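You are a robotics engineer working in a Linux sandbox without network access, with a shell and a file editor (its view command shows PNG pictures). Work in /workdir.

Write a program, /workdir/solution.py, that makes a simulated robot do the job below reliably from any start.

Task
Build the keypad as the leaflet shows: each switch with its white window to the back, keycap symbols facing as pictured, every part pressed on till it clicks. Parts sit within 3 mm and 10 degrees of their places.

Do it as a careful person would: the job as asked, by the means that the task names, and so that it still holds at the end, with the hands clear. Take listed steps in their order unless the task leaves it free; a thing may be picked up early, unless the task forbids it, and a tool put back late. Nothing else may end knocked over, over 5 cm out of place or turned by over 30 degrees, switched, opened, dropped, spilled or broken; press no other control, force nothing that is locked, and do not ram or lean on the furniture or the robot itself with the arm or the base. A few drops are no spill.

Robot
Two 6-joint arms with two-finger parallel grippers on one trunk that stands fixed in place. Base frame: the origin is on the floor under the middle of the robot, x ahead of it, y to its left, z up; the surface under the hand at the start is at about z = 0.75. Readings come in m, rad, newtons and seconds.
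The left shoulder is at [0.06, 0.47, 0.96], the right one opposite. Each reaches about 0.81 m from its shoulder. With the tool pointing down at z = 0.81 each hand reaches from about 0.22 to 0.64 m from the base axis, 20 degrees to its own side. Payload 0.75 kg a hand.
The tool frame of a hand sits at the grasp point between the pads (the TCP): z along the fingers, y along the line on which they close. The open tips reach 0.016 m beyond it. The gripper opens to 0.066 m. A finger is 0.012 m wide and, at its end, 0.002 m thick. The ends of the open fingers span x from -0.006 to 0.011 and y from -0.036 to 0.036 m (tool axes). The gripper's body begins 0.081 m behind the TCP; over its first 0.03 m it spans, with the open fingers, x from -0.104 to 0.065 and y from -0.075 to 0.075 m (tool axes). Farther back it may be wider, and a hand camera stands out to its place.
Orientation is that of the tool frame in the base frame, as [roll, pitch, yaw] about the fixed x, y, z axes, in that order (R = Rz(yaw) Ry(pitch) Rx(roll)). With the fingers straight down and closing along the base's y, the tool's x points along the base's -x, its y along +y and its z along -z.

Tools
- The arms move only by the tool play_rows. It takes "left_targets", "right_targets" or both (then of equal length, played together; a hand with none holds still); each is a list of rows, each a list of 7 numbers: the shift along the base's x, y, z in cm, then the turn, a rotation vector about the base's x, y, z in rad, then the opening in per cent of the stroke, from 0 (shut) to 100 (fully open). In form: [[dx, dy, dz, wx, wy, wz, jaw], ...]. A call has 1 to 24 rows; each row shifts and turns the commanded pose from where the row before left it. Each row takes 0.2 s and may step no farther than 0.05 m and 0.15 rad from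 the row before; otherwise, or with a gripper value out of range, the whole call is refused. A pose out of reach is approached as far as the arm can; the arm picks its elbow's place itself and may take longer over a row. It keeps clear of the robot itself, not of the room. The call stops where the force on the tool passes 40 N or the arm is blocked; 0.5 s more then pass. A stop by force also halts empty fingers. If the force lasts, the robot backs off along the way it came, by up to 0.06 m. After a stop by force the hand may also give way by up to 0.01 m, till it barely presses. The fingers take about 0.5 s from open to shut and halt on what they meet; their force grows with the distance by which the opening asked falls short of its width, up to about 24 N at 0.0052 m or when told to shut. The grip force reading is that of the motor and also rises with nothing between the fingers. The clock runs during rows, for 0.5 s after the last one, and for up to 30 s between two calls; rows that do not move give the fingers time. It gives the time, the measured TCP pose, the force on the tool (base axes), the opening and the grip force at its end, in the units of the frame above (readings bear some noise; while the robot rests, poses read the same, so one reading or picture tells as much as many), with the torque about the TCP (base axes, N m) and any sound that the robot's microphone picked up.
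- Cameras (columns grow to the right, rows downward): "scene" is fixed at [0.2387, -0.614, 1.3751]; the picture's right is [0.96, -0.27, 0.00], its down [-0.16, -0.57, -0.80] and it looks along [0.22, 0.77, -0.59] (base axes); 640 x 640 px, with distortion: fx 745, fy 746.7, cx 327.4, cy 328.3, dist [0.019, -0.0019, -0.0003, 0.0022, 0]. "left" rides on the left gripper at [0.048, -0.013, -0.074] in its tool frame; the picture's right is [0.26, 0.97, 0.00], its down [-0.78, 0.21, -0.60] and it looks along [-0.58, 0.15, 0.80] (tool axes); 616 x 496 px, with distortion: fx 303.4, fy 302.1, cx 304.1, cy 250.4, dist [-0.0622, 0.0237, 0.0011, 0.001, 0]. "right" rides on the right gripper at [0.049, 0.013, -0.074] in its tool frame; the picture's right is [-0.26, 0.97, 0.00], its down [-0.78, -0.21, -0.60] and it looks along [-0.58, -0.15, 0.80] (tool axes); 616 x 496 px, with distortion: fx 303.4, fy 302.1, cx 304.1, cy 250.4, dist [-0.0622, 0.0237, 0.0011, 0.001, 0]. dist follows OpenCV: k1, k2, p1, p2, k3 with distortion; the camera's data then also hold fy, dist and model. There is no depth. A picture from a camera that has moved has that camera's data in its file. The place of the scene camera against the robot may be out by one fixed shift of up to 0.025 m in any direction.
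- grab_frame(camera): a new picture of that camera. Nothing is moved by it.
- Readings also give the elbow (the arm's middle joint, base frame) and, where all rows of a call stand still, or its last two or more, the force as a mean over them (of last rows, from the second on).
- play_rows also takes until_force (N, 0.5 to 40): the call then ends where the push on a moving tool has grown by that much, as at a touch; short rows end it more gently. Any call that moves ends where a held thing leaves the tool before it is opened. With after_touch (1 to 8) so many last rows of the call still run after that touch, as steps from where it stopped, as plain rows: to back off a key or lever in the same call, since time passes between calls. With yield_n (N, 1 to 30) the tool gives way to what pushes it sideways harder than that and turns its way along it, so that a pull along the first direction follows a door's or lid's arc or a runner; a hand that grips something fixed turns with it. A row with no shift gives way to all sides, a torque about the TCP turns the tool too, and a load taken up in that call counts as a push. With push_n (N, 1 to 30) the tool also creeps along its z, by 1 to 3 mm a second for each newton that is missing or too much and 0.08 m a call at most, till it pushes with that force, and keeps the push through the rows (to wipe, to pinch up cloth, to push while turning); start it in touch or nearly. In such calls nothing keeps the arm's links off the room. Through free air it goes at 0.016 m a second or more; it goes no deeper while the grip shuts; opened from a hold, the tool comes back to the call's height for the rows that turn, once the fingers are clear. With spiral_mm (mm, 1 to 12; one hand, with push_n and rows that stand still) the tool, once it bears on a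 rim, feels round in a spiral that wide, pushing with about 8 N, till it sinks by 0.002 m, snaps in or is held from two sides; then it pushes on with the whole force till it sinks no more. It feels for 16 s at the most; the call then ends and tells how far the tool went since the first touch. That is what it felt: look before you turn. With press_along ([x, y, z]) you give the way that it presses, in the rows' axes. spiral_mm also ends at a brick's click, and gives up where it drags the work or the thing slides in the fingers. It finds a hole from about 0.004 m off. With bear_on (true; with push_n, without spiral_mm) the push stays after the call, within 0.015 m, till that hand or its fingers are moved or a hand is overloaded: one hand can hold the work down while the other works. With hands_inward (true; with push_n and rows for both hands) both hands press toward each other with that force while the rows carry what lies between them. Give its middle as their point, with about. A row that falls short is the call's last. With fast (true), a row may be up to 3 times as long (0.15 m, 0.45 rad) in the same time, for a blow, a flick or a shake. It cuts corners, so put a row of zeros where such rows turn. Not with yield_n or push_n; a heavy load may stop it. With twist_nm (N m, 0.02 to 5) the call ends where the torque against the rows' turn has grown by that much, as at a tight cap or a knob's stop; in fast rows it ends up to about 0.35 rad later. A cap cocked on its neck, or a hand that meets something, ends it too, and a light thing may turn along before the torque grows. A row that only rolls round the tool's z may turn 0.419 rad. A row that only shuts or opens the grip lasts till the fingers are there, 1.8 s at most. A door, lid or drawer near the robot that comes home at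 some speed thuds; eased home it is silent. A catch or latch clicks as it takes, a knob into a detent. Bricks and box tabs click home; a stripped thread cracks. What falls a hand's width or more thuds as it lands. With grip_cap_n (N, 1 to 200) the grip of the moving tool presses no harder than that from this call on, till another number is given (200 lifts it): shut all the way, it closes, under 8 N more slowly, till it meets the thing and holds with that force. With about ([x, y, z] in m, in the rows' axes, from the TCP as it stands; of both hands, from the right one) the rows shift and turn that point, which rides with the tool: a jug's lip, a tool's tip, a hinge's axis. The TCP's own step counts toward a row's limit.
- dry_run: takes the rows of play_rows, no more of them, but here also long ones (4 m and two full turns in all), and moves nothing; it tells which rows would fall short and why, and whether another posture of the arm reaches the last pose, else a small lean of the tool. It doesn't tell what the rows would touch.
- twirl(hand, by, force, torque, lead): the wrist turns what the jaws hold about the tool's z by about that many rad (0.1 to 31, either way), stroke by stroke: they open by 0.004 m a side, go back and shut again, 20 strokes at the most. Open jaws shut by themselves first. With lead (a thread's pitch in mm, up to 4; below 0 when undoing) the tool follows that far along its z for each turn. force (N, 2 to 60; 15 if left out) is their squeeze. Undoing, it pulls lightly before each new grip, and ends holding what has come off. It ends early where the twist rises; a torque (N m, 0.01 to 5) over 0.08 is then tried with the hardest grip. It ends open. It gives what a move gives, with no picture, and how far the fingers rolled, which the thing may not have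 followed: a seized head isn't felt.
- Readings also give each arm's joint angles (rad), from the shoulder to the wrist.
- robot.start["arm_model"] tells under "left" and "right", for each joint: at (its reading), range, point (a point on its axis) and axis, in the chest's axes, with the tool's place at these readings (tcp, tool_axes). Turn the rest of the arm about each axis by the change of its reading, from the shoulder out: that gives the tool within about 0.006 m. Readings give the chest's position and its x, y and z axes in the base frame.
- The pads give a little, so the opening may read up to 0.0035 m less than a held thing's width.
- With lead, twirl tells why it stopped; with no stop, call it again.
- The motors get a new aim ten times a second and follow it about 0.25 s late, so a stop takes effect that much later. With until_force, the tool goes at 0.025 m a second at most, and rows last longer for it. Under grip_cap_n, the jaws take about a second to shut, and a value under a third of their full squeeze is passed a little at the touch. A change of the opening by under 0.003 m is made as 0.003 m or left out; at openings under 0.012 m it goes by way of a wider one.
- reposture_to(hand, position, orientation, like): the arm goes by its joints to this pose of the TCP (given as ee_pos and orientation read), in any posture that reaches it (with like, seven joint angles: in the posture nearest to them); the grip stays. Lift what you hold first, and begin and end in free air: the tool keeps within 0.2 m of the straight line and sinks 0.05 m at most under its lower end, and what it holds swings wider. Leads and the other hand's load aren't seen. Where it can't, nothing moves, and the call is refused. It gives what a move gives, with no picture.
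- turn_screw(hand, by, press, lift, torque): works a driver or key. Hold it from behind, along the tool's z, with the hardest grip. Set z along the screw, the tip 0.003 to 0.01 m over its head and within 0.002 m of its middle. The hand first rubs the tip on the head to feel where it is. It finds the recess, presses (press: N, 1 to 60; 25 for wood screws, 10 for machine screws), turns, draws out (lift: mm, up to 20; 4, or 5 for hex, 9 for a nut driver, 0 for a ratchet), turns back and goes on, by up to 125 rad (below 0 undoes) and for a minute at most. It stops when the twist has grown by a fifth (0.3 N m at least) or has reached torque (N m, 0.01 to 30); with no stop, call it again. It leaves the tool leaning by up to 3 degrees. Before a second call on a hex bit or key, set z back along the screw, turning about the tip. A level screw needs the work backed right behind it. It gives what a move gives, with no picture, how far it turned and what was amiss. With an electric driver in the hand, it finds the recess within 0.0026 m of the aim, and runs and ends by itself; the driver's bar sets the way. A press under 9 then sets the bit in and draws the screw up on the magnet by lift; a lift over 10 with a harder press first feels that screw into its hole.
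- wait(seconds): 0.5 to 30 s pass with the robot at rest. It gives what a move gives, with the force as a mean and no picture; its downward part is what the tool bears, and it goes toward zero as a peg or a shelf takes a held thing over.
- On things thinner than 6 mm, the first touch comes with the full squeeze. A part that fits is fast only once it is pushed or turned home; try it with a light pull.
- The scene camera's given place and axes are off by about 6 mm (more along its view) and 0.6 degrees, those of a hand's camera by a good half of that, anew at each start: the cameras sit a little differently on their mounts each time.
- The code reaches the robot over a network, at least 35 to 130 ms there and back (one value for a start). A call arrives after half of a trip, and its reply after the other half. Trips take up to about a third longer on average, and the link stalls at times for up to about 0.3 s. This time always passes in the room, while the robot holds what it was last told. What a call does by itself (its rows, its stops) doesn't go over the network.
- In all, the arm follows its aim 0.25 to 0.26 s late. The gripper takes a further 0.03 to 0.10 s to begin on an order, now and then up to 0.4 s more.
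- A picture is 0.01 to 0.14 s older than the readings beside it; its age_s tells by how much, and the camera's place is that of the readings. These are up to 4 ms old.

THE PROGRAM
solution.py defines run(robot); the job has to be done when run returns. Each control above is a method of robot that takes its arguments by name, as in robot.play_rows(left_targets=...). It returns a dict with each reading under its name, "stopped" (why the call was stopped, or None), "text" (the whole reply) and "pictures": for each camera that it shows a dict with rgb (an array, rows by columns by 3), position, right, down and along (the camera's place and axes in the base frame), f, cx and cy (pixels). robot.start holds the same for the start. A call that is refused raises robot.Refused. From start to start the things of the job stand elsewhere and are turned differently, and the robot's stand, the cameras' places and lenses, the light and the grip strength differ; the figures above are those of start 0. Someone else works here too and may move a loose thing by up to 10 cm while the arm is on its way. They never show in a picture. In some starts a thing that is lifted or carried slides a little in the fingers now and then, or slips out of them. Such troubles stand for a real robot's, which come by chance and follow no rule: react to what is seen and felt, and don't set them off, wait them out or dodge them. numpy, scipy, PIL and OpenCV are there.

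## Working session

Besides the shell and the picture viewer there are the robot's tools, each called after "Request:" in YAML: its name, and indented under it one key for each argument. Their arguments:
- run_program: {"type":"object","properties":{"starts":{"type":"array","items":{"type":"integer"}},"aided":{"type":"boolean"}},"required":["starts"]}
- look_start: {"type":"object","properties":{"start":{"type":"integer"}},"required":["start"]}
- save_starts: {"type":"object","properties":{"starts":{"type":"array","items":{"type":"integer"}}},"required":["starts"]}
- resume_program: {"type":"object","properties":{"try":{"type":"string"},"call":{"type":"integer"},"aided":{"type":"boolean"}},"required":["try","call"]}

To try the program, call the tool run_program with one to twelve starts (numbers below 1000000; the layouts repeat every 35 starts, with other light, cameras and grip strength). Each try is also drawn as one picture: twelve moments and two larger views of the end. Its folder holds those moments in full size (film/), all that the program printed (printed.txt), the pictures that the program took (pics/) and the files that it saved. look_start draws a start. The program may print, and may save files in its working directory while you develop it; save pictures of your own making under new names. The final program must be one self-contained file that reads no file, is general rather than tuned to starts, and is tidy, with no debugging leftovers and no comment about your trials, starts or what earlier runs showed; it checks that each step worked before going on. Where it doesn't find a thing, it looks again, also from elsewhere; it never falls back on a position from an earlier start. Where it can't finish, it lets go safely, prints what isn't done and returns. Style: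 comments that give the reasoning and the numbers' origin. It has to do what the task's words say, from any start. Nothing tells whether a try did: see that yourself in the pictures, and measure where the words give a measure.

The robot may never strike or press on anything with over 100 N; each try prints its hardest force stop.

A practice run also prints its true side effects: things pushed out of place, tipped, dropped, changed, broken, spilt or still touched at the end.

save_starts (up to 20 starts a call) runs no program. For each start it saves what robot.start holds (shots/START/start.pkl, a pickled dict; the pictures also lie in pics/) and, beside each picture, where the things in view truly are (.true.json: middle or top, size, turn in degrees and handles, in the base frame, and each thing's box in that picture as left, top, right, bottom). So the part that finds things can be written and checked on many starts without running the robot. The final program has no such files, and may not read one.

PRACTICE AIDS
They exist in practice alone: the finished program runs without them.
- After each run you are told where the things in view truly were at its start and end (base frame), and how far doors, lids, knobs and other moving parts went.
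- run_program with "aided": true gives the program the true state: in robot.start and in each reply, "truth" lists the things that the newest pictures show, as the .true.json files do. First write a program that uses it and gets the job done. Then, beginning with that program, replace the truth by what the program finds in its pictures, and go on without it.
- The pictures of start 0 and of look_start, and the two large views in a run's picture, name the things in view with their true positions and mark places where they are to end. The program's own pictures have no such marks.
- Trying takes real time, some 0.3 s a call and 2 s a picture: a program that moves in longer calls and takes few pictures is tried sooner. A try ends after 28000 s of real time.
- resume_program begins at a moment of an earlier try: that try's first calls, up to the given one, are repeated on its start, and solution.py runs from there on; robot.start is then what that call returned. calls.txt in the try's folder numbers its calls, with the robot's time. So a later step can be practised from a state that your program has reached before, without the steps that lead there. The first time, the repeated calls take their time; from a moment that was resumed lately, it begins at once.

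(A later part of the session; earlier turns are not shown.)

```bash
cd /workdir && cat src/h_table.py src/i_plan.py
```

```text
from f_parts import *  #DEV
# --------------------------------------------------------------- the table

# The map covers all that the arms reach, in cells of 2 mm.
MAP_CENTRE, MAP_HALF, CELL = np.array([0.42, 0.03, TABLE]), 0.46, 2 * MM


def distance_from(mask):
    return cv2.distanceTransform((~mask).astype(np.uint8), cv2.DIST_L2, 5) * CELL


class Table:
    """Where the wooden top is, what stands round it, and where it is bare."""

    def __init__(self, views):
        plans = [self.plan(view) for view in views]
        self.points = plans[0].points
        x = self.points[..., 0]
        # What stands hides wood in some views but never shows it in a wrong place.
        wood = np.any([plan.seen & (wooden(plan.image) > 0.5) for plan in plans], 0)
        wood = distance_from(distance_from(~wood) > 7 * MM) < 8 * MM
        _, labels, stats, _ = cv2.connectedComponentsWithStats(wood.astype(np.uint8))
        top = labels == 1 + stats[1:, cv2.CC_STAT_AREA].argmax()
        # Closing over 4 cm takes in whatever lies on the top or at its edge.
        outside = np.pad((distance_from(top) > 0.04)[1:-1, 1:-1], 1, constant_values=True)
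        self.top = distance_from(outside) > 0.04
        ends = np.where(self.top, x, 0).max(0)[np.abs(self.points[0, :, 1] - 0.05) < 0.15]
        self.leaflet = np.percentile(ends, 30)
        # The leaflet leans back by 15 degrees. Its neighbours on the bench stand up
        # to 0.11 high, and from 0.2 in front of it.
        self.off = distance_from(self.top)
        beyond = np.minimum(self.off / np.tan(15 * DEG), 0.28)
        self.around = np.where(x > self.leaflet, beyond,
                               np.minimum(beyond, 0.11) * (x > self.leaflet - 0.2))
        self.bare, self.yellow = np.zeros_like(self.top), np.zeros_like(self.top)
        for plan in plans:
            self.note(plan)

    @staticmethod
    def plan(view):
        plan = Plan(view, MAP_CENTRE, MAP_HALF, CELL)
        offset = plan.points - view.pose.p
        plan.seen &= np.hypot(offset[..., 0], offset[..., 1]) < -1.4 * offset[..., 2]
        plan.image = cv2.GaussianBlur(plan.image, (0, 0), 1.3)
        return plan

    def note(self, plan):
        """Bare is what looks like wood and has no edge but the thin streaks of its grain."""
        shade = np.log(plan.image + 12)
        slope = np.hypot(cv2.Sobel(shade, -1, 1, 0), cv2.Sobel(shade, -1, 0, 1)).max(2) / 8
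        seen = distance_from(~plan.seen) > 3 * CELL
        # The racks are of a yellower wood, with a hue of 60 against the table's 52.
        rack = tints(cv2.GaussianBlur(plan.image, (0, 0), 2))[0] > 56.5
        marked = ((wooden(plan.image) < 0.5) | (slope > 0.04) | rack).astype(np.float32)
        self.bare[seen] = (self.top & (cv2.GaussianBlur(marked, (0, 0), 2) < 0.45))[seen]
        self.yellow[seen] = (rack & (wooden(plan.image) > 0.5))[seen]
        # The blur round the yellow cap has that hue too, but is far smaller than a rack.
        _, labels, stats, _ = cv2.connectedComponentsWithStats(self.yellow.astype(np.uint8))
        self.racks = self.yellow & (stats[:, cv2.CC_STAT_AREA] > 0.04 ** 2 / CELL ** 2)[labels]
        self.room = distance_from(~self.bare)
        # Things on the top are under 0.026 high; 0.008 is a margin.
        self.height = self.around + np.where(self.room > 0.01, 0.008, 0.026)

    def at(self, layer, points):
        cells = np.round((np.asarray(points)[..., :2] - self.points[0, 0, :2]) / CELL).astype(int)
        cells = np.clip(cells, 0, len(layer) - 1)
        return layer[cells[..., 0], cells[..., 1]]


def distinct(found, gap):
    """Pairs of (merit, place), the best first, without those within gap of a better one."""
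    chosen = []
    for merit, place in sorted(found, key=lambda pair: -pair[0]):
        if all(norm(place - other) > gap for _, other in chosen):
            chosen.append((merit, place))
    return chosen


def sightings(view, part, table):
    """Blobs of the part's colour and size on the wooden top, as (merit, place)."""
    image = cv2.GaussianBlur(view.image, (0, 0), 0.8)
    free = np.ones(image.shape[:2], np.uint8)
    for cover in view.covers:
        paint(free, cover, 0)
    free = cv2.erode(free, np.ones((5, 5)))
    masks, ground = [colouring(part, image) > 0.5], wooden(image)
    if part.hue is None:
        # Unless it glares, the knob is far darker than what lies round it. That alone
        # tells it from the case, on which it may have fallen.
        bright = image.mean(2).clip(0, 255).astype(np.uint8)
        dark = bright < 0.45 * cv2.medianBlur(bright, 75)
        ground = np.maximum(ground, 0.5 * masks[0] * ~dark)
        masks = [masks[0] | dark, dark]
    masks = [cv2.morphologyEx(mask * free, cv2.MORPH_CLOSE, np.ones((3, 3))) for mask in masks]
    found = []
    for contour in itertools.chain(*(
            cv2.findContours(mask, cv2.RETR_EXTERNAL, cv2.CHAIN_APPROX_SIMPLE)[0] for mask in masks)):
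        centre, sides, _ = cv2.minAreaRect(contour)
        place = view.on_level(centre, TABLE + 0.012)
        if min(sides) < 3 or not table.at(table.top, place):
            continue
        pixel = ((place - view.pose.p) @ view.pose.R[:, 2]) / view.focal[0]
        misfit = np.log((np.array(sides) + 1) * pixel / (part.width + MM))
        around = view.project(place + disc(50, -8, sides=24) * MM)
        around = around[view.inside(around)].astype(int)[:, ::-1]
        shown = free[tuple(around.T)]
        merit = (np.exp(-0.5 * misfit @ misfit / 0.3 ** 2)
                 * (ground[tuple(around.T)] @ shown + 1) / (shown.sum() + 2))
        if merit > 0.05:
            found.append((merit, place))
    return distinct(found, 5 * MM)


def leads(views, part, table, taken):
    """Places where the part may be, the likeliest first; those taken by other parts are
    unlikely. A drawing on the leaflet lands on another place of the table from every
    view, so it finds no support."""
    found = [sightings(view, part, table) for view in views]
    ranked = []
    for _, place in itertools.chain(*found):
        near = [max([merit for merit, other in some if norm(other - place) < 0.018], default=0)
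                for some in found]
        merit = sum(near) / (1 + sum(view.shows(place) for view in views))
        ranked.append((merit * (0.1 if any(norm(place - p) < 0.012 for p in taken) else 1), place))
    leads.last = distinct(ranked, 0.02)  #DEV
    return [place for _, place in distinct(ranked, 0.02)[:3]]


def case_sightings(view, centre, half, count):
    """Level poses at which the edges in the picture run like the case's outline and
    its three holes. Directions are taken twice over, so that their sign drops out."""
    cell = 1.5 * MM
    plan = Plan(view, np.r_[centre[:2], TABLE + CASE_HEIGHT], half, cell)
    shade = np.log(plan.image + 12)
    gx, gy = cv2.Sobel(shade, -1, 0, 1) / 8, cv2.Sobel(shade, -1, 1, 0) / 8
    xx, yy, xy = (gx * gx).sum(2), (gy * gy).sum(2), (gx * gy).sum(2)
    cos, sin = (cv2.GaussianBlur(f / (xx + yy + 0.05 ** 2) * plan.seen, (0, 0), 1.3)
                for f in (xx - yy, 2 * xy))
    marks = []
    for corners, weight in [(ring(119, 53, 0), 1)] + [(ring(15, 15, 0, x=x), 2.5) for x in KEY_X]:
        for a, b in zip(corners, np.roll(corners, 1, 0)):
            sign = 1 if a[0] == b[0] else -1
            marks += [(x, y, weight * sign) for x, y, _ in np.linspace(a, b, int(norm(a - b)))]
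    marks, match = np.array(marks), []
    for yaw in np.arange(0, 360, 5) * DEG:
        cells = np.round(marks[:, :2] @ rot_z(yaw)[:2, :2].T * MM / cell).astype(int) + 46
        kernel = np.zeros((93, 93), np.float32)
        np.add.at(kernel, tuple(cells.T), marks[:, 2] / np.abs(marks[:, 2]).sum())
        field = (cos * np.cos(2 * yaw) + sin * np.sin(2 * yaw)).astype(np.float32)
        match.append(cv2.filter2D(field, -1, kernel, borderType=cv2.BORDER_CONSTANT))
    match, found = np.array(match), []
    for _ in range(count):
        k, i, j = np.unravel_index(match.argmax(), match.shape)
        found.append(Pose(plan.place([i, j]), rot_z(k * 5 * DEG)))
        match[np.arange(k - 3, k + 4) % 72, max(i - 6, 0):i + 7, max(j - 6, 0):j + 7] = -1
    return found


def case_score(view, case, pose, edges):
    """The share of its edges, marked down where the top shows wood (a rack has edges much
    like the case) or the parts in it lack their colours (it looks alike end for end)."""
    def mean(measure, points):
        points = pose(points)
        shown = view.shows(points)
        return (measure(view.sample(view.project(points)[None])[0]) @ shown + 0.5) / (shown.sum() + 1)

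    rim = np.vstack([np.linspace([-52, y, 0], [52, y, 0], 12) for y in (-19, 19)]) * MM
    topmost = {part.seat.p[0]: part for part in case.fitted}.values()
    colours = [mean(lambda image: colouring(part, image), part.seat(ring(11, 11, 4.9) * MM))
               for part in topmost]
    return (edges * min(1, 1.4 - mean(wooden, rim)) * min(1, 0.7 + view.shows(pose(rim)).mean())
            * min(1, 0.5 + np.mean(colours or 1)))


def fit_case(view, case, starts, shift, turn, reaches):
    group = case.group()
    fits = [fit(view, group, start, [shift] * 3 + [turn] * 3, None, reaches) for start in starts]
    return best((case_score(view, case, pose, edges), pose) for pose, edges in fits)


def shunt_case(view, case, pose, shifts):
    """The best of level fits shifted lengthwise (mm); the row of keys has so many
    crosswise edges that a fit easily catches on the wrong ones."""
    level = Pose(view.on_level(view.project(pose.p), TABLE + CASE_HEIGHT), rot_z(pose.yaw))
    return fit_case(view, case, [level @ Pose([shift * MM, 0, 0]) for shift in shifts],
                    3 * MM, 1.5 * DEG, (2.5, 1.5, 1, 0.8))


def find_case(view, case, centre, half):
    """The score and pose of the case, with the parts in it, within half of centre."""
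    starts = case_sightings(view, centre, half + 0.065, 4)
    result = fit_case(view, case, starts, 0.015, 4 * DEG, (6, 4, 3, 2, 1.2, 0.8))
    if not case.fitted:
        return result
    starts += [start @ Pose(R=rot_z(np.pi)) for start in starts[:2]] + [case.pose]
    result = best([result, fit_case(view, case, starts[4:], 0.015, 4 * DEG, (6, 4, 3, 2, 1.2, 0.8))])
    return best([result, shunt_case(view, case, result[1], range(-18, 19, 3))])


def follow_case(view, case):
    """The score and pose of the case, within some millimetres of where it was."""
    start = case.pose if case.pose.tilt > 4 * DEG else Pose(case.pose.p, rot_z(case.pose.yaw))
    result = fit_case(view, case, [start, slide(view, case.group(), start, 13 * MM)],
                      5 * MM, 2 * DEG, (4, 3, 2, 1.2, 0.8))
    if result[0] > 0.62:
        return result
    return best([result, shunt_case(view, case, result[1], (-6, -4, -2, 0, 2, 4, 6))])


def case_leads(views, case, table):
    found = [find_case(view, case, view.on_level(view.centre - [0, 110], TABLE), 0.17)
             for view in views]
    case_leads.last = found  #DEV
    # It may overhang the top's edge, and hide it.
    places = [(score, np.r_[pose.p[:2], TABLE + CASE_HEIGHT]) for score, pose in found
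              if table.at(table.off, pose.p) < 0.05]
    return [place for _, place in distinct(places, 0.04)[:3]]
from g_robot import *  #DEV
from h_table import *  #DEV
# ---------------------------------------------------------------- planning

# Corners of the hand behind its fingers (mm): the fingers' rail, the housing on one
# side, the camera on the other, and the wrist.
HULL = MM * np.vstack([ring(70, 150, -90), ring(70, 150, -127), ring(70, 75, -90),
                       ring(50, 56, -97, x=-81), ring(50, 56, -150, x=-81),
                       ring(28, 66, -90, x=49), ring(70, 70, -216)])
# Balls on the hand (centre and radius, mm) that the robot holds off a crosswise edge of
# its own body at this x and z; fitted to what dry_run tells.
BALLS = MM * np.array([[0, 0, -195, 101], [8, -6, -44, 125], [-109, 0, -137, 80],
                       [-5, 58, -65, 97], [-5, -58, -65, 97]])
BODY_EDGE = (0.1, 0.817)
# Between these distances from its shoulder an arm holds a position to a millimetre.
STEADY = (0.38, 0.51)
# Leans at which the hand's body still clears a bare table.
LEANS = np.array([-35, -27, -15, 0, 15, 27, 35, 42, 50]) * DEG
# How far beyond a thing's origin the fingertips go. On a switch they take the flange:
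# higher up it squirts out, lower down they meet the case before it is in.
DEPTH = {"switch": 2.2 * MM, "cap": 1.5 * MM, "knob": 2.5 * MM, "case": 13 * MM}
# A grasp begins with a look from this far back.
STANDOFF = 0.04


class Trouble(Exception):
    """A step did not come out as it should."""


def lifted(pose, height):
    return pose.moved(max(TABLE + height - pose.p[2], 0) * UP)


def backed(pose, distance):
    return pose.moved(-distance * pose.R[:, 2])


class Planner:
    """Chooses poses and ways for the hands. Costs are in units of one small risk."""

    def __init__(self):
        self.table = self.case = self.builder = None
        self.loose, self.shunned = [], []

    def case_height(self, points):
        """The height over the table, at these points, of the case with all on it."""
        if self.case.pose is None:
            return np.zeros(len(points))
        x, y, _ = np.abs(self.case.pose.inv()(points)).T
        return np.select([(x < 0.052) & (y < 0.014), (x < 0.063) & (y < 0.03)], [0.042, 0.024])

    def risk(self, hand, pose, slack=None):
        """The cost of a pose: for the body in things, and joints near their ends."""
        slack = hand.room(pose) if slack is None else slack
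        points = pose(HULL)
        height = 0.026
        if self.table is not None:
            height = np.maximum(self.table.at(self.table.height, points), self.case_height(points))
        sunk = (TABLE + height - points[:, 2]).max()
        gaps = (pose(BALLS[:, :3])[:, ::2] - BODY_EDGE).clip(0)
        trunk = (BALLS[:, 3] + 0.006 - np.hypot(*gaps.T)).max()
        return (max(sunk, 0) / 0.005 + max(trunk, 0) / 0.002 + 5 * max(0.12 - slack, 0)
                + 100 * (slack < 0))

    def way(self, hand, goal):
        """Poses that lead to goal: up, across and down, drawn back from the leaflet
        and stood upright where the straight way would brush something."""
        def clear_of_all(pose):
            place = np.r_[min(pose.p[0], 0.36), pose.p[1], max(pose.p[2], TABLE + 0.14)]
            place[:2] += (hand.shoulder - place)[:2] * max(1 - 0.46 / hand.span(place), 0)
            return Pose(place, rot(swing(pose.R[:, 2], -UP)) @ pose.R)

        def cost(way):
            postures = hand.way(way)
            return 0.01 * len(postures) + max(
                self.risk(hand, hand.truly(hand.forward(q)), hand.slack(q) + 0.04) for q in postures)

        height = 0.065 if norm(goal.minus(hand.pose)[:2]) > 0.02 else 0.0
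        first, last = lifted(hand.pose, height), lifted(goal, height)
        detours = [[], [clear_of_all(first)], [clear_of_all(last)],
                   [clear_of_all(first), clear_of_all(last)]]
        return min(([first, *detour, last, goal] for detour in detours), key=cost)

    def vantage(self, hand, place, distance, anew):
        """The cost and pose for looking at place from about that distance; if anew, from
        another side than now. The line of sight passes between the fingertips, or over
        what they hold."""
        options = []
        for yaw, lean, extra in itertools.product(np.arange(-180, 180, 20) * DEG,
                                                  np.array([-12, 0, 15, 30]) * DEG,
                                                  (0, 0.05, 0.1, 0.2)):
            R = pointing(yaw, lean)
            ray = R @ [-0.15 if hand.held else -0.4, 0.1 * hand.sign, 0.92]
            pose = Pose(place - ray / norm(ray) * (distance + extra) - R @ hand.camera.p, R)
            # The open fingers, with 3 cm to spare, stay clear of what stands round the table.
            beside = self.table.at(self.table.around, pose.p + disc(130, 0, sides=8) * MM).max()
            options.append((self.risk(hand, pose) + max(TABLE + beside - pose.p[2], 0) / 0.005
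                            + 25 * extra + 2 * lean ** 2
                            + (-0.4 if anew else 0.1) * norm(pose.minus(hand.pose)[3:]), pose))
        return min(options, key=lambda option: option[0])

    @staticmethod
    def hold(thing, R):
        """The fingertips' pose on the thing; their lower corner stays off its floor."""
        # A part on its side is taller, and its distance is judged less well.
        depth = DEPTH[thing.kind] + 3 * MM * (abs(thing.pose.R[2, 2]) < 0.5)
        place = thing.pose.p + depth * R[:, 2]
        place[2] = max(place[2], thing.floor(thing.pose) + 1.5 * MM + 5 * MM * abs(R[2, 0]))
        return Pose(place, R)

    def grasp_risk(self, hand, thing, pose):
        """Also counts the fingers on a neighbour, and lines on which a grasp has failed."""
        section = [finger_section(side, thing.width + 12 * MM, back)
                   for side in (1, -1) for back in (0, 12)]
        points = pose(np.vstack(section) * MM)
        crowded = sum(np.linalg.norm(points - other.pose.p, axis=1).min() < 0.014
                      for other in self.loose if other is not thing and other.pose is not None)
        if thing is not self.case:
            crowded += np.any(TABLE + self.case_height(points) > points[:, 2] + 3 * MM)
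        if pose.p[2] < TABLE + 0.011:
            # Racks are 9 mm high. One under both fingers is one that the thing stands on.
            on_rack = self.table.at(self.table.racks, points).reshape(2, -1).mean(1)
            crowded += 3.5 * min(2 * np.ptp(on_rack), 1)
        alike = np.array([line @ pose.R[:, 1] for line in thing.missed])
        return (max(self.risk(hand, pose), self.risk(hand, backed(pose, STANDOFF)))
                + 4 * crowded + (alike ** 8 * (2 + 0.5 * alike)).sum())

    def final_grasp(self, part, limit):
        """Tool axes with which the builder can take the part straight to its seat, or None
        if that costs over limit. The fingers close from front to back, where the neighbours leave room."""
        hand = self.builder
        if part.pose.tilt > 45 * DEG:
            return None
        axes = part.pose.R if part.pose.tilt > 10 * DEG else rot_z(part.pose.yaw)
        turns = np.arange(0, 360, 30 if part.kind == "knob" else 180) * DEG
        poses = [self.hold(part, axes @ pointing(turn)) for turn in turns]
        # A nearly straight arm finds the depth of the grasp too coarsely.
        costs = [self.grasp_risk(hand, part, pose) + 9 * (hand.joints(pose)[2] < 0.85) for pose in poses]
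        choice = np.argmin([cost + 0.1 * abs(hand.joints(pose)[5]) + 2 * abs(pose.R[2, 1])
                            for cost, pose in zip(costs, poses)])
        return poses[choice].R if costs[choice] < limit else None

    def bench_cost(self, hand, case):
        """What speaks against hand building on the case there, with either grasp."""
        seats = case(np.array([[KEY_X[0] * MM, 0, 0], [SHAFT_X * MM, 0, 0]]))
        span = hand.span(seats)
        return (max(self.risk(hand, Pose(seat, pointing(case.yaw + turn)))
                    for seat in seats for turn in (0, np.pi))
                + max(span.max() - STEADY[1], STEADY[0] - span.min(), 0) / 0.015)

    def spots(self, thing):
        """Bare places for the thing in the builder's steady reach, as (cost, pose)."""
        table, hand = self.table, self.builder
        points = table.points[::5, ::5][table.room[::5, ::5] > 0.02]
        span = hand.span(points)
        cost = (np.maximum(span - STEADY[1] + 0.01, STEADY[0] - span).clip(0) / 0.02
                + (points[:, 0] - table.leaflet + 0.14).clip(0) / 0.01
                + (0.255 - points[:, 0]).clip(0) / 0.01
                + sum(4 * (np.linalg.norm(points - place, axis=1) < 0.06) for place in self.shunned))
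        gap = np.linalg.norm((points - self.case.pose.p)[:, :2], axis=1)
        if thing is self.case:
            outline = np.vstack([ring(120, 54, 0), ring(60, 54, 0), ring(0, 74, 0), ring(120, 0, 0),
                                 ring(60, 0, 0), ring(0, 30, 0)]) * MM
            yaws = np.arange(0, 180, 15) * DEG
            room = np.array([table.at(table.room, points[:, None] + outline @ rot_z(yaw).T).min(1)
                             for yaw in yaws])
            cost = cost + gap + (0.025 - room).clip(0) / 0.01 + 50 * (room < 0.008)
        else:
            yaws = [0.0]
            cost = (cost + gap + (0.045 - table.at(table.room, points)).clip(0) / 0.008
                    + (0.11 - gap).clip(0) / 0.01 + (0.3 - points[:, 0]).clip(0) / 0.02)[None]
        chosen = []
        for k, i in zip(*np.unravel_index(np.argsort(cost, axis=None)[:4000], cost.shape)):
            if len(chosen) < 24 and cost[k, i] < 50 and all(
                    norm(points[i] - pose.p) + 0.04 * abs(np.sin(yaws[k] - pose.yaw)) > 0.03
                    for _, pose in chosen):
                chosen.append((cost[k, i], Pose(points[i], rot_z(yaws[k]))))
        if thing is self.case:
            chosen = [(cost + self.bench_cost(hand, pose.moved(CASE_HEIGHT * UP)), pose)
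                      for cost, pose in chosen]
        return chosen

    def berth(self, hand, thing, spots, lean):
        """The cost, place and tool axes for setting the thing down with that lean. One
        that lies on its head has to be taken once more there, leaning the other way."""
        leans = [lean, (-27 if lean > 0 else 35) * DEG] if thing.pose.tilt > 125 * DEG else [lean]
        options = [(np.inf, None, None)]
        for cost, spot in sorted(spots, key=lambda option: option[0]):
            if cost < min(option[0] for option in options):
                turns = np.arange(0, 360, 180 if thing is self.case else 30) * DEG
                for turn in turns:
                    poses = [Pose(spot.p + 0.006 * UP, pointing(spot.yaw + turn, each)) for each in leans]
                    options.append((cost + max(self.risk(hand, pose) for pose in poses)
                                    + 0.05 * abs(hand.joints(poses[0])[5]), spot.p, poses[0].R))
        return min(options, key=lambda option: option[0])

    @staticmethod
    def tilt_cost(thing, tilt):
        """A cap or knob that is set down askew falls upright; a switch may stay leaning.
        Of a thing that lies on its head, one turn can only bring it on to its side."""
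        allowed = {"case": 15, "switch": 15, "cap": 35, "knob": 30}[thing.kind] * DEG
        return min((tilt / allowed) ** 2, 4 + 4 * tilt)

    def ferry(self, hands, thing):
        """The cheapest way to take the thing to a bare place and stand it upright, as
        (cost, hand, tool axes for taking it, place, tool axes there)."""
        spots, pose = self.spots(thing), thing.pose
        # A part on its side can also be held end to end, though not stood up that way.
        lying = thing is not self.case and abs(pose.R[2, 2]) < 0.5
        faces = pose.R[:, 1:2] if thing is self.case else pose.R[:, :2 + lying]
        if thing.kind == "knob" and lying:
            faces = np.c_[np.cross(UP, pose.R[:, 2]), pose.R[:, 2]]
        square = [np.arctan2(face[1], face[0]) + k * np.pi / 2
                  for face in faces.T for k in (1, -1) if abs(face[2]) < 0.8]
        askew = [0] if thing is self.case else [0, -15, 15, -30, 30, 45]
        options = []
        for hand in hands:
            berths = {lean: self.berth(hand, thing, spots, lean) for lean in LEANS}
            for yaw, off, lean in itertools.product(square, np.array(askew) * DEG, LEANS):
                R = pointing(yaw + off, lean)
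                skew = np.arccos(min(np.abs(R[:, 1] @ faces).max(), 1))
                if thing.kind == "knob":
                    skew = min(skew, np.arcsin(min(abs(pose.R[:, 2] @ R[:, 1]), 1)))
                cost = (self.grasp_risk(hand, thing, self.hold(thing, R)) + (skew / 0.35) ** 2
                        + lean ** 2 + 0.3 * (hand is not self.builder))
                for berth_cost, place, final in berths.values():
                    if place is not None:
                        tilt = Pose(R=final @ R.T @ pose.R).tilt
                        options.append((cost + berth_cost + self.tilt_cost(thing, tilt),
                                        hand, R, place, final))
        return min(options, key=lambda option: option[0], default=(np.inf,) * 5)
```

```bash
cd /workdir && sed -n 1,280p src/j_job.py
```

```text
from i_plan import *  #DEV
def note(*words): pass  #DEV
# ----------------------------------------------------------------- the job

# Fingertip places and leans from which the left hand's camera sees all of its side.
SURVEY = [(0.32, 0.29, -15), (0.42, 0.28, 15), (0.41, 0.08, 15), (0.33, 0.05, -5),
          (0.27, 0.08, -18)]
SURVEY_HEIGHT = 0.22
# A fit to a useless picture may also break down in its numerics.
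SETBACKS = (Trouble, Blocked, np.linalg.LinAlgError, cv2.error)


class Job:
    """Builds the keypad. One arm, the builder, sets all parts; the case and any part
    that it cannot take squarely are first ferried into its steady reach."""

    def __init__(self, robot):
        self.hands = [Hand(robot, side) for side in ("left", "right")]
        self.parts = part_list()
        self.case = Part("case", "case", case_shape(), 53.8)
        self.plan = Planner()
        self.plan.case, self.plan.loose = self.case, list(self.parts)
        self.out = list(self.hands)
        self.views, self.surveys, self.case_moves = [], 0, 0

    # ---- moving and looking

    def park(self, hand):
        hand.go(*self.plan.way(hand, Pose([0.3, 0.5 * hand.sign, 1.0], pointing(0))))
        self.out.remove(hand)

    def travel(self, hand, goal, jaw=None):
        """The arms hold each other off, so only one is out over the table at a time."""
        for other in [other for other in self.out if other is not hand]:
            self.park(other)
        self.out = [hand]
        hand.go(*self.plan.way(hand, goal), jaw=None if hand.held else jaw)
        if norm(goal.p - hand.pose.p) > 0.03:
            raise Trouble("the arm fell short")

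    def look_at(self, place, distance, hand=None, anew=False):
        hands = [hand] if hand else self.hands
        options = [(self.plan.vantage(hand, place, distance, anew), hand) for hand in hands]
        (_, pose), hand = min(options, key=lambda o: o[0][0] + 0.7 * (o[1] not in self.out))
        self.travel(hand, pose, STROKE)
        view = hand.look(hand.frames)
        self.plan.table.note(Table.plan(view))
        return hand, view

    def survey(self):
        """Look the whole table over with both hands, each time from other places."""
        shift = 0.025 * np.array([np.sin(2 * self.surveys), np.sin(4.5 * self.surveys), 0])
        self.surveys += 1
        self.views = []
        for hand in sorted(self.hands, key=lambda hand: hand not in self.out):
            views = []
            for x, y, lean in SURVEY:
                # The camera is toed in by 15 degrees.
                self.travel(hand, Pose(shift + [x, y * hand.sign, TABLE + SURVEY_HEIGHT],
                                       pointing(-15 * DEG * hand.sign, lean * DEG)), STROKE)
                views.append(hand.look())
            if not hand.calibrated:
                hand.calibrate(views)
                note("calibrated", hand.side, hand.gains * 100, [v.grain for v in views], hand.frames)  #DEV
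            self.views += [(hand, view) for view in views]
        self.read_survey()

    def read_survey(self):
        views = [hand.place_view(view) for hand, view in self.views]
        self.plan.table = Table(views)
        taken = []
        for part in self.plan.loose:
            # The other parts have grey and black in them too; the knob comes last.
            part.leads = leads(views, part, self.plan.table, taken if part.hue is None else [])
            part.pose = Pose(part.leads[0]) if part.leads else None
            taken += part.leads[:1]
        self.case.leads = case_leads(views, self.case, self.plan.table)
        note("survey", self)  #DEV

    def find(self, thing, hand=None):
        """Follow the leads till a close look shows the thing; when they run out, survey
        again. Gives the hand that saw it, and its view."""
        distance = 0.21 if thing is self.case else 0.16
        for attempt in range(4):
            for step in range(5):
                if not thing.leads:
                    break
                place = thing.leads.pop(0)
                score, pose, seer, view = self.spot(thing, place, distance, hand)
                if score < thing.clear and (step == 0 or score > thing.doubtful):
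                    # Glare and shadows look different from another side.
                    score, pose, seer, view = best([
                        (score, pose, seer, view), self.spot(thing, place, distance + 0.03, hand, True)])
                if score < thing.doubtful:
                    continue
                if norm((pose.p - place)[:2]) < 0.04:
                    thing.pose, thing.leads = pose, [pose.p]
                    return seer, view
                thing.leads.insert(0, pose.p)
                thing.missed = []
            if attempt < 3:
                self.survey()
        raise Trouble(f"the {thing.name} is not to be seen")

    def spot(self, thing, place, distance, hand, anew=False):
        """Look for the thing as far from place as it may have been moved. Gives its
        score and pose, the hand that looked, and the view."""
        hand, view = self.look_at(place, distance, hand, anew)
        score, pose = self.search(view, thing, place, 0.12)
        note("spot", thing, score, pose)  #DEV
        return score, pose, hand, view

    def search(self, view, thing, place, radius):
        if thing is self.case:
            return find_case(view, thing, place, radius)
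        seen = sightings(view, thing, self.plan.table)
        places = [other for _, other in seen if norm(other - place) < radius][:3]
        if all(norm(other - place) > 0.012 for other in places):
            places.append(place)
        # What shows against the case may have fallen on it.
        raised = [view.on_level(view.project(other), TABLE + CASE_HEIGHT + 0.01) for other in places]
        places += [other for other in raised if self.plan.case_height(other[None]).any()]
        return best(recognise(view, thing, other) for other in places)

    def track(self, view, thing):
        """Refine the thing's pose from a closer view; gives the score."""
        score, pose = (follow_case if thing is self.case else follow)(view, thing)
        if score < thing.doubtful:
            # From another posture of the arm, a thing may seem 3 cm away.
            note("lost", thing, score)  #DEV
            score, pose = self.search(view, thing, thing.pose.p, 0.04)
        note("track", thing, score, pose)  #DEV
        if score < thing.doubtful or norm(pose.p - thing.pose.p) > 0.05:
            raise Trouble(f"the {thing.name} is no longer there")
        thing.pose, thing.leads = pose, [pose.p]
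        return score

    # ---- taking and setting down

    def sight(self, view, thing, R, final):
        """Track the thing; gives the score, and the tool axes turned along with it."""
        before = thing.pose.R
        score = self.track(view, thing)
        tip = swing(before[:, 2], thing.pose.R[:, 2])
        spin = 0 if thing.kind == "knob" else Pose(R=(rot(tip) @ before).T @ thing.pose.R).yaw
        if norm(tip) > 30 * DEG or final and abs(spin) > 45 * DEG:
            raise Trouble(f"the {thing.name} lies otherwise than it seemed")
        if thing.pose.tilt < 10 * DEG:
            return score, rot_z(wrap(4 * spin) / 4) @ rot(final * swing(R[:, 2], -UP)) @ R
        return score, rot(final * (tip + spin * before[:, 2]) / 2) @ R

    @staticmethod
    def sound_floor(hand, part, view):
        """Feel with the open fingers for what the part stands on, and move the part along
        the line of sight to that height. A greater difference is the edge of a rack."""
        ends = np.vstack([finger_section(side, hand.width, 0) for side in (1, -1)]) * MM
        start, floor = hand.pose, part.floor(part.pose)
        way = start.R[:, 2]
        hand.touch(start.moved(way * (floor - start(ends)[:, 2].min()) / way[2]), way, (0, 4, 8))
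        # The pads stand 0.6 mm proud of the fingers' drawn ends.
        error = hand.pose(ends)[:, 2].min() - 0.6 * MM - floor
        note("floor", error * 1000, hand.force)  #DEV
        if abs(error) < 5 * MM:
            part.pose.p = view.on_level(view.project(part.pose.p), part.pose.p[2] + error)

    def take(self, hand, thing, R, final=False):
        """Close in on the thing with these tool axes, looking twice, and grip it."""
        thing.missed.append(R[:, 1])
        # A hand that is rolled sideways has one finger close to the table.
        width = max(thing.width, thing.across(R[:, 1]) - 2 * MM)
        jaw = min(width + (0.016 if abs(R[2, 1]) < 0.2 else 0.01), STROKE)
        gap = thing.top + DEPTH[thing.kind] + 0.006
        self.travel(hand, backed(self.plan.hold(thing, R), STANDOFF), jaw + 0.012)
        far_score, R = self.sight(hand.look(hand.frames), thing, R, final)
        far = thing.pose.p
        hand.go(backed(self.plan.hold(thing, R), gap), stride=0.01)
        view = hand.look(hand.frames)
        score, R = self.sight(view, thing, R, final)
        # Distance is judged from size; the clearer of the two views counts more.
        thing.pose.p += (ramp(far_score - score, 0.1, 0.5)
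                         * (view.beside(view.project(thing.pose.p), far) - thing.pose.p))
        goal = self.plan.hold(thing, R)
        if norm(np.cross(goal.p - hand.pose.p, R[:, 2])) > 2.5 * MM:
            hand.go(backed(goal, gap), stride=0.006)
        for _ in range(2):
            hand.go(backed(goal, 3 * MM), stride=0.005, jaw=jaw)
            if hand.pose.p[2] < goal.p[2] + 8 * MM:
                break
        else:
            raise Trouble(f"a finger lands on something beside the {thing.name}")
        if final:
            self.sound_floor(hand, thing, view)
            goal = self.plan.hold(thing, R)
            hand.go(backed(goal, 3 * MM), stride=0.003)
        if R[2, 2] < -0.99:
            hand.reach(goal, 1 * MM, 0.6 * MM)
        else:
            hand.go(goal, stride=0.003)
            if 1.5 * MM < norm(goal.p - hand.pose.p) and not hand.bears():
                hand.go(goal, stride=0.003)
        if norm(hand.pose.p - goal.p) > 4.5 * MM:
            raise Trouble(f"the fingers do not get to the {thing.name}")
        at = hand.pose  #DEV
        # A keycap is a wedge, and would shoot far out of a hard grip if it began to slide.
        hand.grip(0, 10 if thing.kind == "cap" else FULL_GRIP)
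        note("gripped", thing, hand.width * 1000, (at.p - goal.p) * 1000)  #DEV
        # Askew, a square part is held by its corners; by its stem, a switch reads 3 mm.
        least = 0.7 * thing.width if final or thing is self.case else 7 * MM
        if not least < hand.width < 1.5 * thing.width:
            raise Trouble(f"the {thing.name} was not gripped")
        hand.held_width = hand.width
        hand.held, hand.held_at = thing, hand.pose.inv() @ thing.pose
        hand.held_at.p[1] = 0
        hand.go(hand.pose.moved(0.03 * UP), stride=0.015)
        self.check_grip(hand)
        thing.missed.pop()

    @staticmethod
    def check_grip(hand):
        if not hand.holds():
            raise Trouble(f"the {hand.held.name} slipped out")

    def set_down(self, hand, place, R):
        thing = hand.held
        lying = Pose(R=R) @ hand.held_at
        goal = Pose(place - lying.p + (lying.p[2] - thing.floor(lying)) * UP, R)
        self.plan.shunned.append(place)
        self.travel(hand, goal.moved(0.035 * UP))
        self.check_grip(hand)
        hand.go(goal.moved(0.01 * UP), stride=0.01)
        hand.touch(goal, -UP, (-2, 2, 6, 10))
        note("set down", thing, (hand.pose.p - goal.p) * 1000, hand.force, (hand.pose @ hand.held_at).tilt / DEG)  #DEV
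        if hand.pose.p[2] > goal.p[2] + 0.012:
            raise Trouble(f"the {thing.name} does not get down to the table")
        self.plan.shunned.pop()
        self.let_go(hand)
        thing.missed = []

    def let_go(self, hand):
        """Take the load off, open a little and draw the fingers out the way they point."""
        if hand.held:
            hand.held.pose = hand.pose @ hand.held_at
            hand.held.leads = [hand.held.pose.p]
        hand.held = None
        hand.aim = hand.q + SAG
        hand.grip(hand.width + 0.009)
        hand.go(backed(hand.pose, 0.012), hand.pose.moved(0.03 * UP - 0.012 * hand.pose.R[:, 2]),
                stride=0.008)

    def ferry(self, thing, cost, hand, R, place, final):
        note("ferry", thing, cost, hand, R, place, final)  #DEV
        if cost > 50:
            raise Trouble(f"no safe way to move the {thing.name}")
        self.take(hand, thing, R)
        self.set_down(hand, place, final)

    def put_aside(self, hand):
        """Stand what the hand holds on a place that a fresh look shows to be bare."""
        def berth():
            thing, spots = hand.held, self.plan.spots(hand.held)
            options = [self.plan.berth(hand, thing, spots, lean) for lean in LEANS]
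            options = [(cost + self.plan.tilt_cost(thing, Pose(R=R @ hand.held_at.R).tilt), place, R)
                       for cost, place, R in options if place is not None]
            if not options:
                raise Trouble("no bare place")
            return min(options, key=lambda option: option[0])[1:]

        hand.held.placed = False
        hand.go(hand.pose.moved(0.025 * UP), stride=0.008)
        self.look_at(berth()[0], 0.2, hand)
        self.set_down(hand, *berth())

    def recover(self):
        """After a setback: empty the hand without dropping anything, and lift it clear."""
        for hand in list(self.out):
            for _ in range(4):
                try:
                    hand.play([hand.q + SAG])
                    if hand.holds() and not hand.clicked:
                        self.put_aside(hand)
```

```bash
cd /workdir && sed -n 281,560p src/j_job.py
```

```text
                    else:
                        self.let_go(hand)
                    break
                except SETBACKS as setback:
                    print("While recovering:", setback)

    def persist(self, step, *things):
        """Try a step till it works, a dozen times at most."""
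        for _ in range(12):
            try:
                step(*things)
                return True
            except SETBACKS as setback:
                print("Setback:", setback)
                note("SETBACK", setback)  #DEV
                self.recover()
        return False

    # ---- building

    def prepare(self):
        """Survey, level both hands on the case, and choose the builder."""
        self.survey()
        for hand in sorted(self.hands, key=lambda hand: hand not in self.out):
            _, view = self.find(self.case, hand)
            self.case.pose = hand.level(view, self.case.pose)
            note("level", hand.side, hand.lean / DEG, hand.rise * 1000)  #DEV
        self.read_survey()
        self.case.leads.insert(0, self.case.pose.p)
        costs = []
        for hand in self.hands:
            self.plan.builder = hand
            costs.append(min(self.plan.bench_cost(hand, self.case.pose),
                             self.plan.ferry(self.hands, self.case)[0] + 1)
                         + sum(hand.span(part.pose.p) > 0.62 for part in self.parts if part.pose) / 2)
        self.plan.builder = self.hands[np.argmin(costs)]
        note("builder", np.array(costs))  #DEV

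    def ready_case(self):
        """Have the case lie flat where the builder is steady, as far as there is room."""
        builder, before = self.plan.builder, self.case.pose
        for _ in range(4):
            near = builder.span(self.case.pose.p) < 0.6
            hand, view = self.find(self.case, builder if near else None)
            # A tilt that shows on two bare places in turn is the hand's own.
            if self.case.pose.tilt < 6 * DEG * min(self.case_moves, 2):
                self.case.pose, self.case_moves = hand.level(view, self.case.pose), 0
                note("level", hand.side, hand.lean / DEG, hand.rise * 1000)  #DEV
            # Where it has already been built on, it lies flat.
            settled = self.case.fitted and norm((self.case.pose.p - before.p)[:2]) < 0.015
            propped = self.case.pose.tilt > 6 * DEG and not settled
            here = self.plan.bench_cost(builder, self.case.pose) + 20 * propped
            if here < 1.5:
                return
            move = self.plan.ferry(self.hands, self.case)
            if here < min(move[0] + 1, 15):
                return
            self.ferry(self.case, *move)
            self.case_moves += 1
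        raise Trouble("no good place for the case")

    def gauge(self, part):
        """The held part's pose against its seat, both fitted in one picture, so that
        the arm's errors drop out."""
        hand = self.plan.builder
        self.check_grip(hand)
        view = hand.look(hand.frames)
        score, pose = in_hand(view, part, hand.held_at, hand.sign)
        note("in hand", part, score, view, pose)  #DEV
        # Against the case, which has no colour either, the knob scores less. Glare or shade
        # can take a part's colour away at this place every time, so two alarms are enough.
        if score < (0.4 if part.kind == "knob" else 0.6) * part.doubtful and part.alarms < 2:
            part.alarms += 1
            raise Trouble(f"the {part.name} has turned in the fingers")
        hand.held_at = view.hand.inv() @ pose
        if part.kind == "switch" and hand.held_at.p[2] < -4.3 * MM:
            raise Trouble(f"the {part.name} has slid up between the fingers")
        view.covers[-1] = silhouette(view, part.shape, pose)
        self.track(view, self.case)
        offset = self.case.pose.inv() @ pose
        offset.p[:2] -= part.seat.p[:2]
        note("gauge", part, offset, hand.force)  #DEV
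        return offset

    def over_seat(self, part, height):
        seat = self.case.pose @ Pose(np.r_[part.seat.p[:2], height])
        return seat @ self.plan.builder.held_at.inv()

    def line_up(self, part):
        """Bring the held part square over its seat, 5 mm above the rim."""
        hand = self.plan.builder
        for _ in range(4):
            hand.go(self.over_seat(part, part.rim + 5 * MM), stride=0.008)
            offset = self.gauge(part)
            if norm(offset.p[:2]) < 4 * MM and offset.tilt < 2.5 * DEG:
                return

    def land(self, rim):
        """Lower the fingertips on to this pose, so that they bear with 2 or 3 N; a harder
        push would drag the case. Gives the joints' aim."""
        hand = self.plan.builder
        miss = rim.minus(hand.pose)
        hover = hand.q + hand.joint_step(miss[:3], miss[5]) + SAG
        dip = np.eye(6)[1] * (BAND[1] + 3.5 * MM / hand.span(rim.p))
        hand.play([hover + dip / 2, hover + dip, hover + dip])
        return hover + dip

    def sound_rim(self, knob):
        """Black between black fingers, the knob hardly shows how far it is from the camera.
        So it is landed on the shaft beside its hole, where its height is known."""
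        hand = self.plan.builder
        aside = 5 * MM * self.case.pose.R[:, 1]
        hand.nudge(self.over_seat(knob, knob.rim + 4 * MM).moved(aside), stride=0.004)
        self.land(self.over_seat(knob, knob.rim - 1 * MM).moved(aside))
        error = knob.rim - self.gauge(knob).p[2]
        note("rim", error * 1000)  #DEV
        sight = hand.held_at.p - hand.camera.p
        hand.held_at.p -= sight * error / sight[2]
        hand.nudge(self.over_seat(knob, knob.rim + 8 * MM), stride=0.004)
        self.line_up(knob)

    def feel_in(self, part, depth):
        """Land the part and stir it till it sinks by depth, since the arm wanders by a
        millimetre, more than the fit allows. Gives how far it was felt to sink."""
        hand = self.plan.builder
        rim = self.over_seat(part, part.rim)
        rest = self.land(rim)
        for radius in (3, 4, 5, 4, 0):
            miss = rim.p - hand.pose.p
            note("landed", -self.case.pose.R.T @ miss * 1000, hand.force)  #DEV
            if miss[2] > depth or not radius:
                break
            rest = rest + hand.joint_step([miss[0] / 2, miss[1] / 2, 0])
            sizes = np.interp(range(12), [-1, 1, 8, 11], [0, radius * MM, radius * MM, 0])
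            hand.play([rest + hand.joint_step(rot_z(k * np.pi / 3)[:, 0] * size)
                       for k, size in enumerate(sizes)])
        return miss[2]

    def press(self, most):
        """Press down, harder step by step, till something clicks (parts take 13 to 19 N)
        or the force reads most."""
        hand = self.plan.builder
        rest, last = hand.aim.copy(), 0
        for force in (14, 18, 22, 26, 30):
            if hand.clicked or hand.force[2] > most:
                break
            hand.play([rest + hand.load(f) for f in np.linspace(last, force, 4)])
            note("press", force, hand.force, hand.pose.p * 1000, "SNAP" * hand.clicked)  #DEV
            last = force
        hand.play([rest + hand.load(last / 2), rest])

    def above(self, part, height):
        """The fingertips' pose that high over the seated part, closing from front to back."""
        hand = self.plan.builder
        place = self.case.pose(part.seat.p + (part.top + height) * UP)
        return min((Pose(place, pointing(self.case.pose.yaw + turn)) for turn in (0, np.pi)),
                   key=lambda pose: self.plan.risk(hand, pose) + norm(pose.minus(hand.pose)[3:]) / 3)

    def inspect(self, part):
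        """Whether the part stands square in its seat. Glare can wash it out, so the
        second look is from another side."""
        hand = self.plan.builder
        self.travel(hand, self.above(part, 0.025), 0.05)
        for anew in (False, True):
            place = self.case.pose(part.seat.p)
            view = self.look_at(place, 0.15, hand, anew)[1] if anew else hand.look(hand.frames)
            self.track(view, self.case)
            score, offset = at_seat(view, part, self.case.pose)
            note("inspect", part, score, offset)  #DEV
            part.pose = self.case.pose @ part.seat @ offset
            part.leads = [part.pose.p]
            if (score > 0.7 * part.doubtful and norm(offset.p[:2]) < 3 * MM and offset.tilt < 15 * DEG
                    and (part.kind == "knob" or abs(offset.yaw) < 10 * DEG)):
                return True
        return False

    def press_home(self, part):
        """Press on a part that stands loose in its seat, with the shut fingertips."""
        hand = self.plan.builder
        self.travel(hand, self.above(part, 0.016), 0)
        hand.reach(self.above(part, 5 * MM), 0.8 * MM, 1.5 * MM)
        hand.nudge(self.above(part, -2 * MM), stride=0.003, free=False)
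        self.press(28)
        hand.go(hand.pose.moved(0.025 * UP), stride=0.01)

    def insert(self, part):
        """Set the held part into its seat and let go of it."""
        hand = self.plan.builder
        if part.kind == "knob":
            # Any turn of the knob will do, so the wrist takes the easier one.
            R = min((pointing(self.case.pose.yaw + turn) for turn in (0, np.pi)),
                    key=lambda R: abs(hand.joints(Pose(self.case.pose.p, R))[5]))
            hand.held_at.R = R.T @ rot_z(self.case.pose.yaw)
        self.travel(hand, self.over_seat(part, part.rim + 0.04))
        self.gauge(part)
        # Should it leave the fingers from here on, it may well have dropped into its seat.
        part.placed = True
        for attempt in range(4):
            self.line_up(part)
            if part.kind == "knob":
                self.sound_rim(part)
            elif part.kind == "cap":
                hand.grip(0, FULL_GRIP)
            # The rim's height is known to half a millimetre, so a first sinking may be none.
            felt = self.feel_in(part, part.sink + attempt * 0.6 * MM)
            offset = self.gauge(part)
            seen, start, stands = part.rim - offset.p[2], hand.pose.p[2], False
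            if part.kind == "switch":
                # It is pressed home afterwards: the fingertips meet the case 1.5 mm too early.
                stands = seen > 1 * MM or felt > 2.2 * MM
            elif norm(offset.p[:2]) < 1.5 * MM and (part.kind == "cap" or seen > 0.4 * MM):
                self.press(20)
                # The grip may slide down the knob; once on its shaft, it stands by itself.
                stands = part.kind == "knob" and start - hand.pose.p[2] > 5 * MM
            if stands or hand.clicked:
                return self.let_go(hand)
            hand.nudge(self.over_seat(part, part.rim + 8 * MM), stride=0.004)
        raise Trouble(f"the {part.name} does not go in")

    def fetch(self, part):
        """Get the part into the builder's hand, the right way round for its seat."""
        for attempt in range(5):
            self.find(part)
            R = self.plan.final_grasp(part, 3 + 2 * attempt)
            if R is not None:
                return self.take(self.plan.builder, part, R, final=True)
            self.ferry(part, *self.plan.ferry(self.hands, part))
        raise Trouble(f"the {part.name} does not come to hand")

    def install(self, part):
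        """A part that has clicked is fast and is never taken anew: that would lift the case."""
        hand = self.plan.builder
        if part.placed or hand.clicked:
            self.find(self.case, hand)
        else:
            self.ready_case()
            self.fetch(part)
            self.insert(part)
        for _ in range(4):
            if not self.inspect(part):
                break
            if hand.clicked:
                return
            self.press_home(part)
        part.placed = False
        raise Trouble(f"the {part.name} is not seen to be home")

    def build(self):
        if not self.persist(self.prepare):
            return
        for part in self.parts:
            self.plan.builder.clicked = False
            if not self.persist(self.install, part):
                return
            self.case.fitted.append(part)
            self.plan.loose.remove(part)
            note("SEATED", part)  #DEV

    def finish(self):
        for hand in list(self.out):
            self.persist(self.park, hand)
        missing = [part.name for part in self.parts if part not in self.case.fitted]
        print("Not done: " + ", ".join(missing) if missing else "The keypad is built.")


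def run(robot):
    job = Job(robot)
    job.build()
    job.finish()
```

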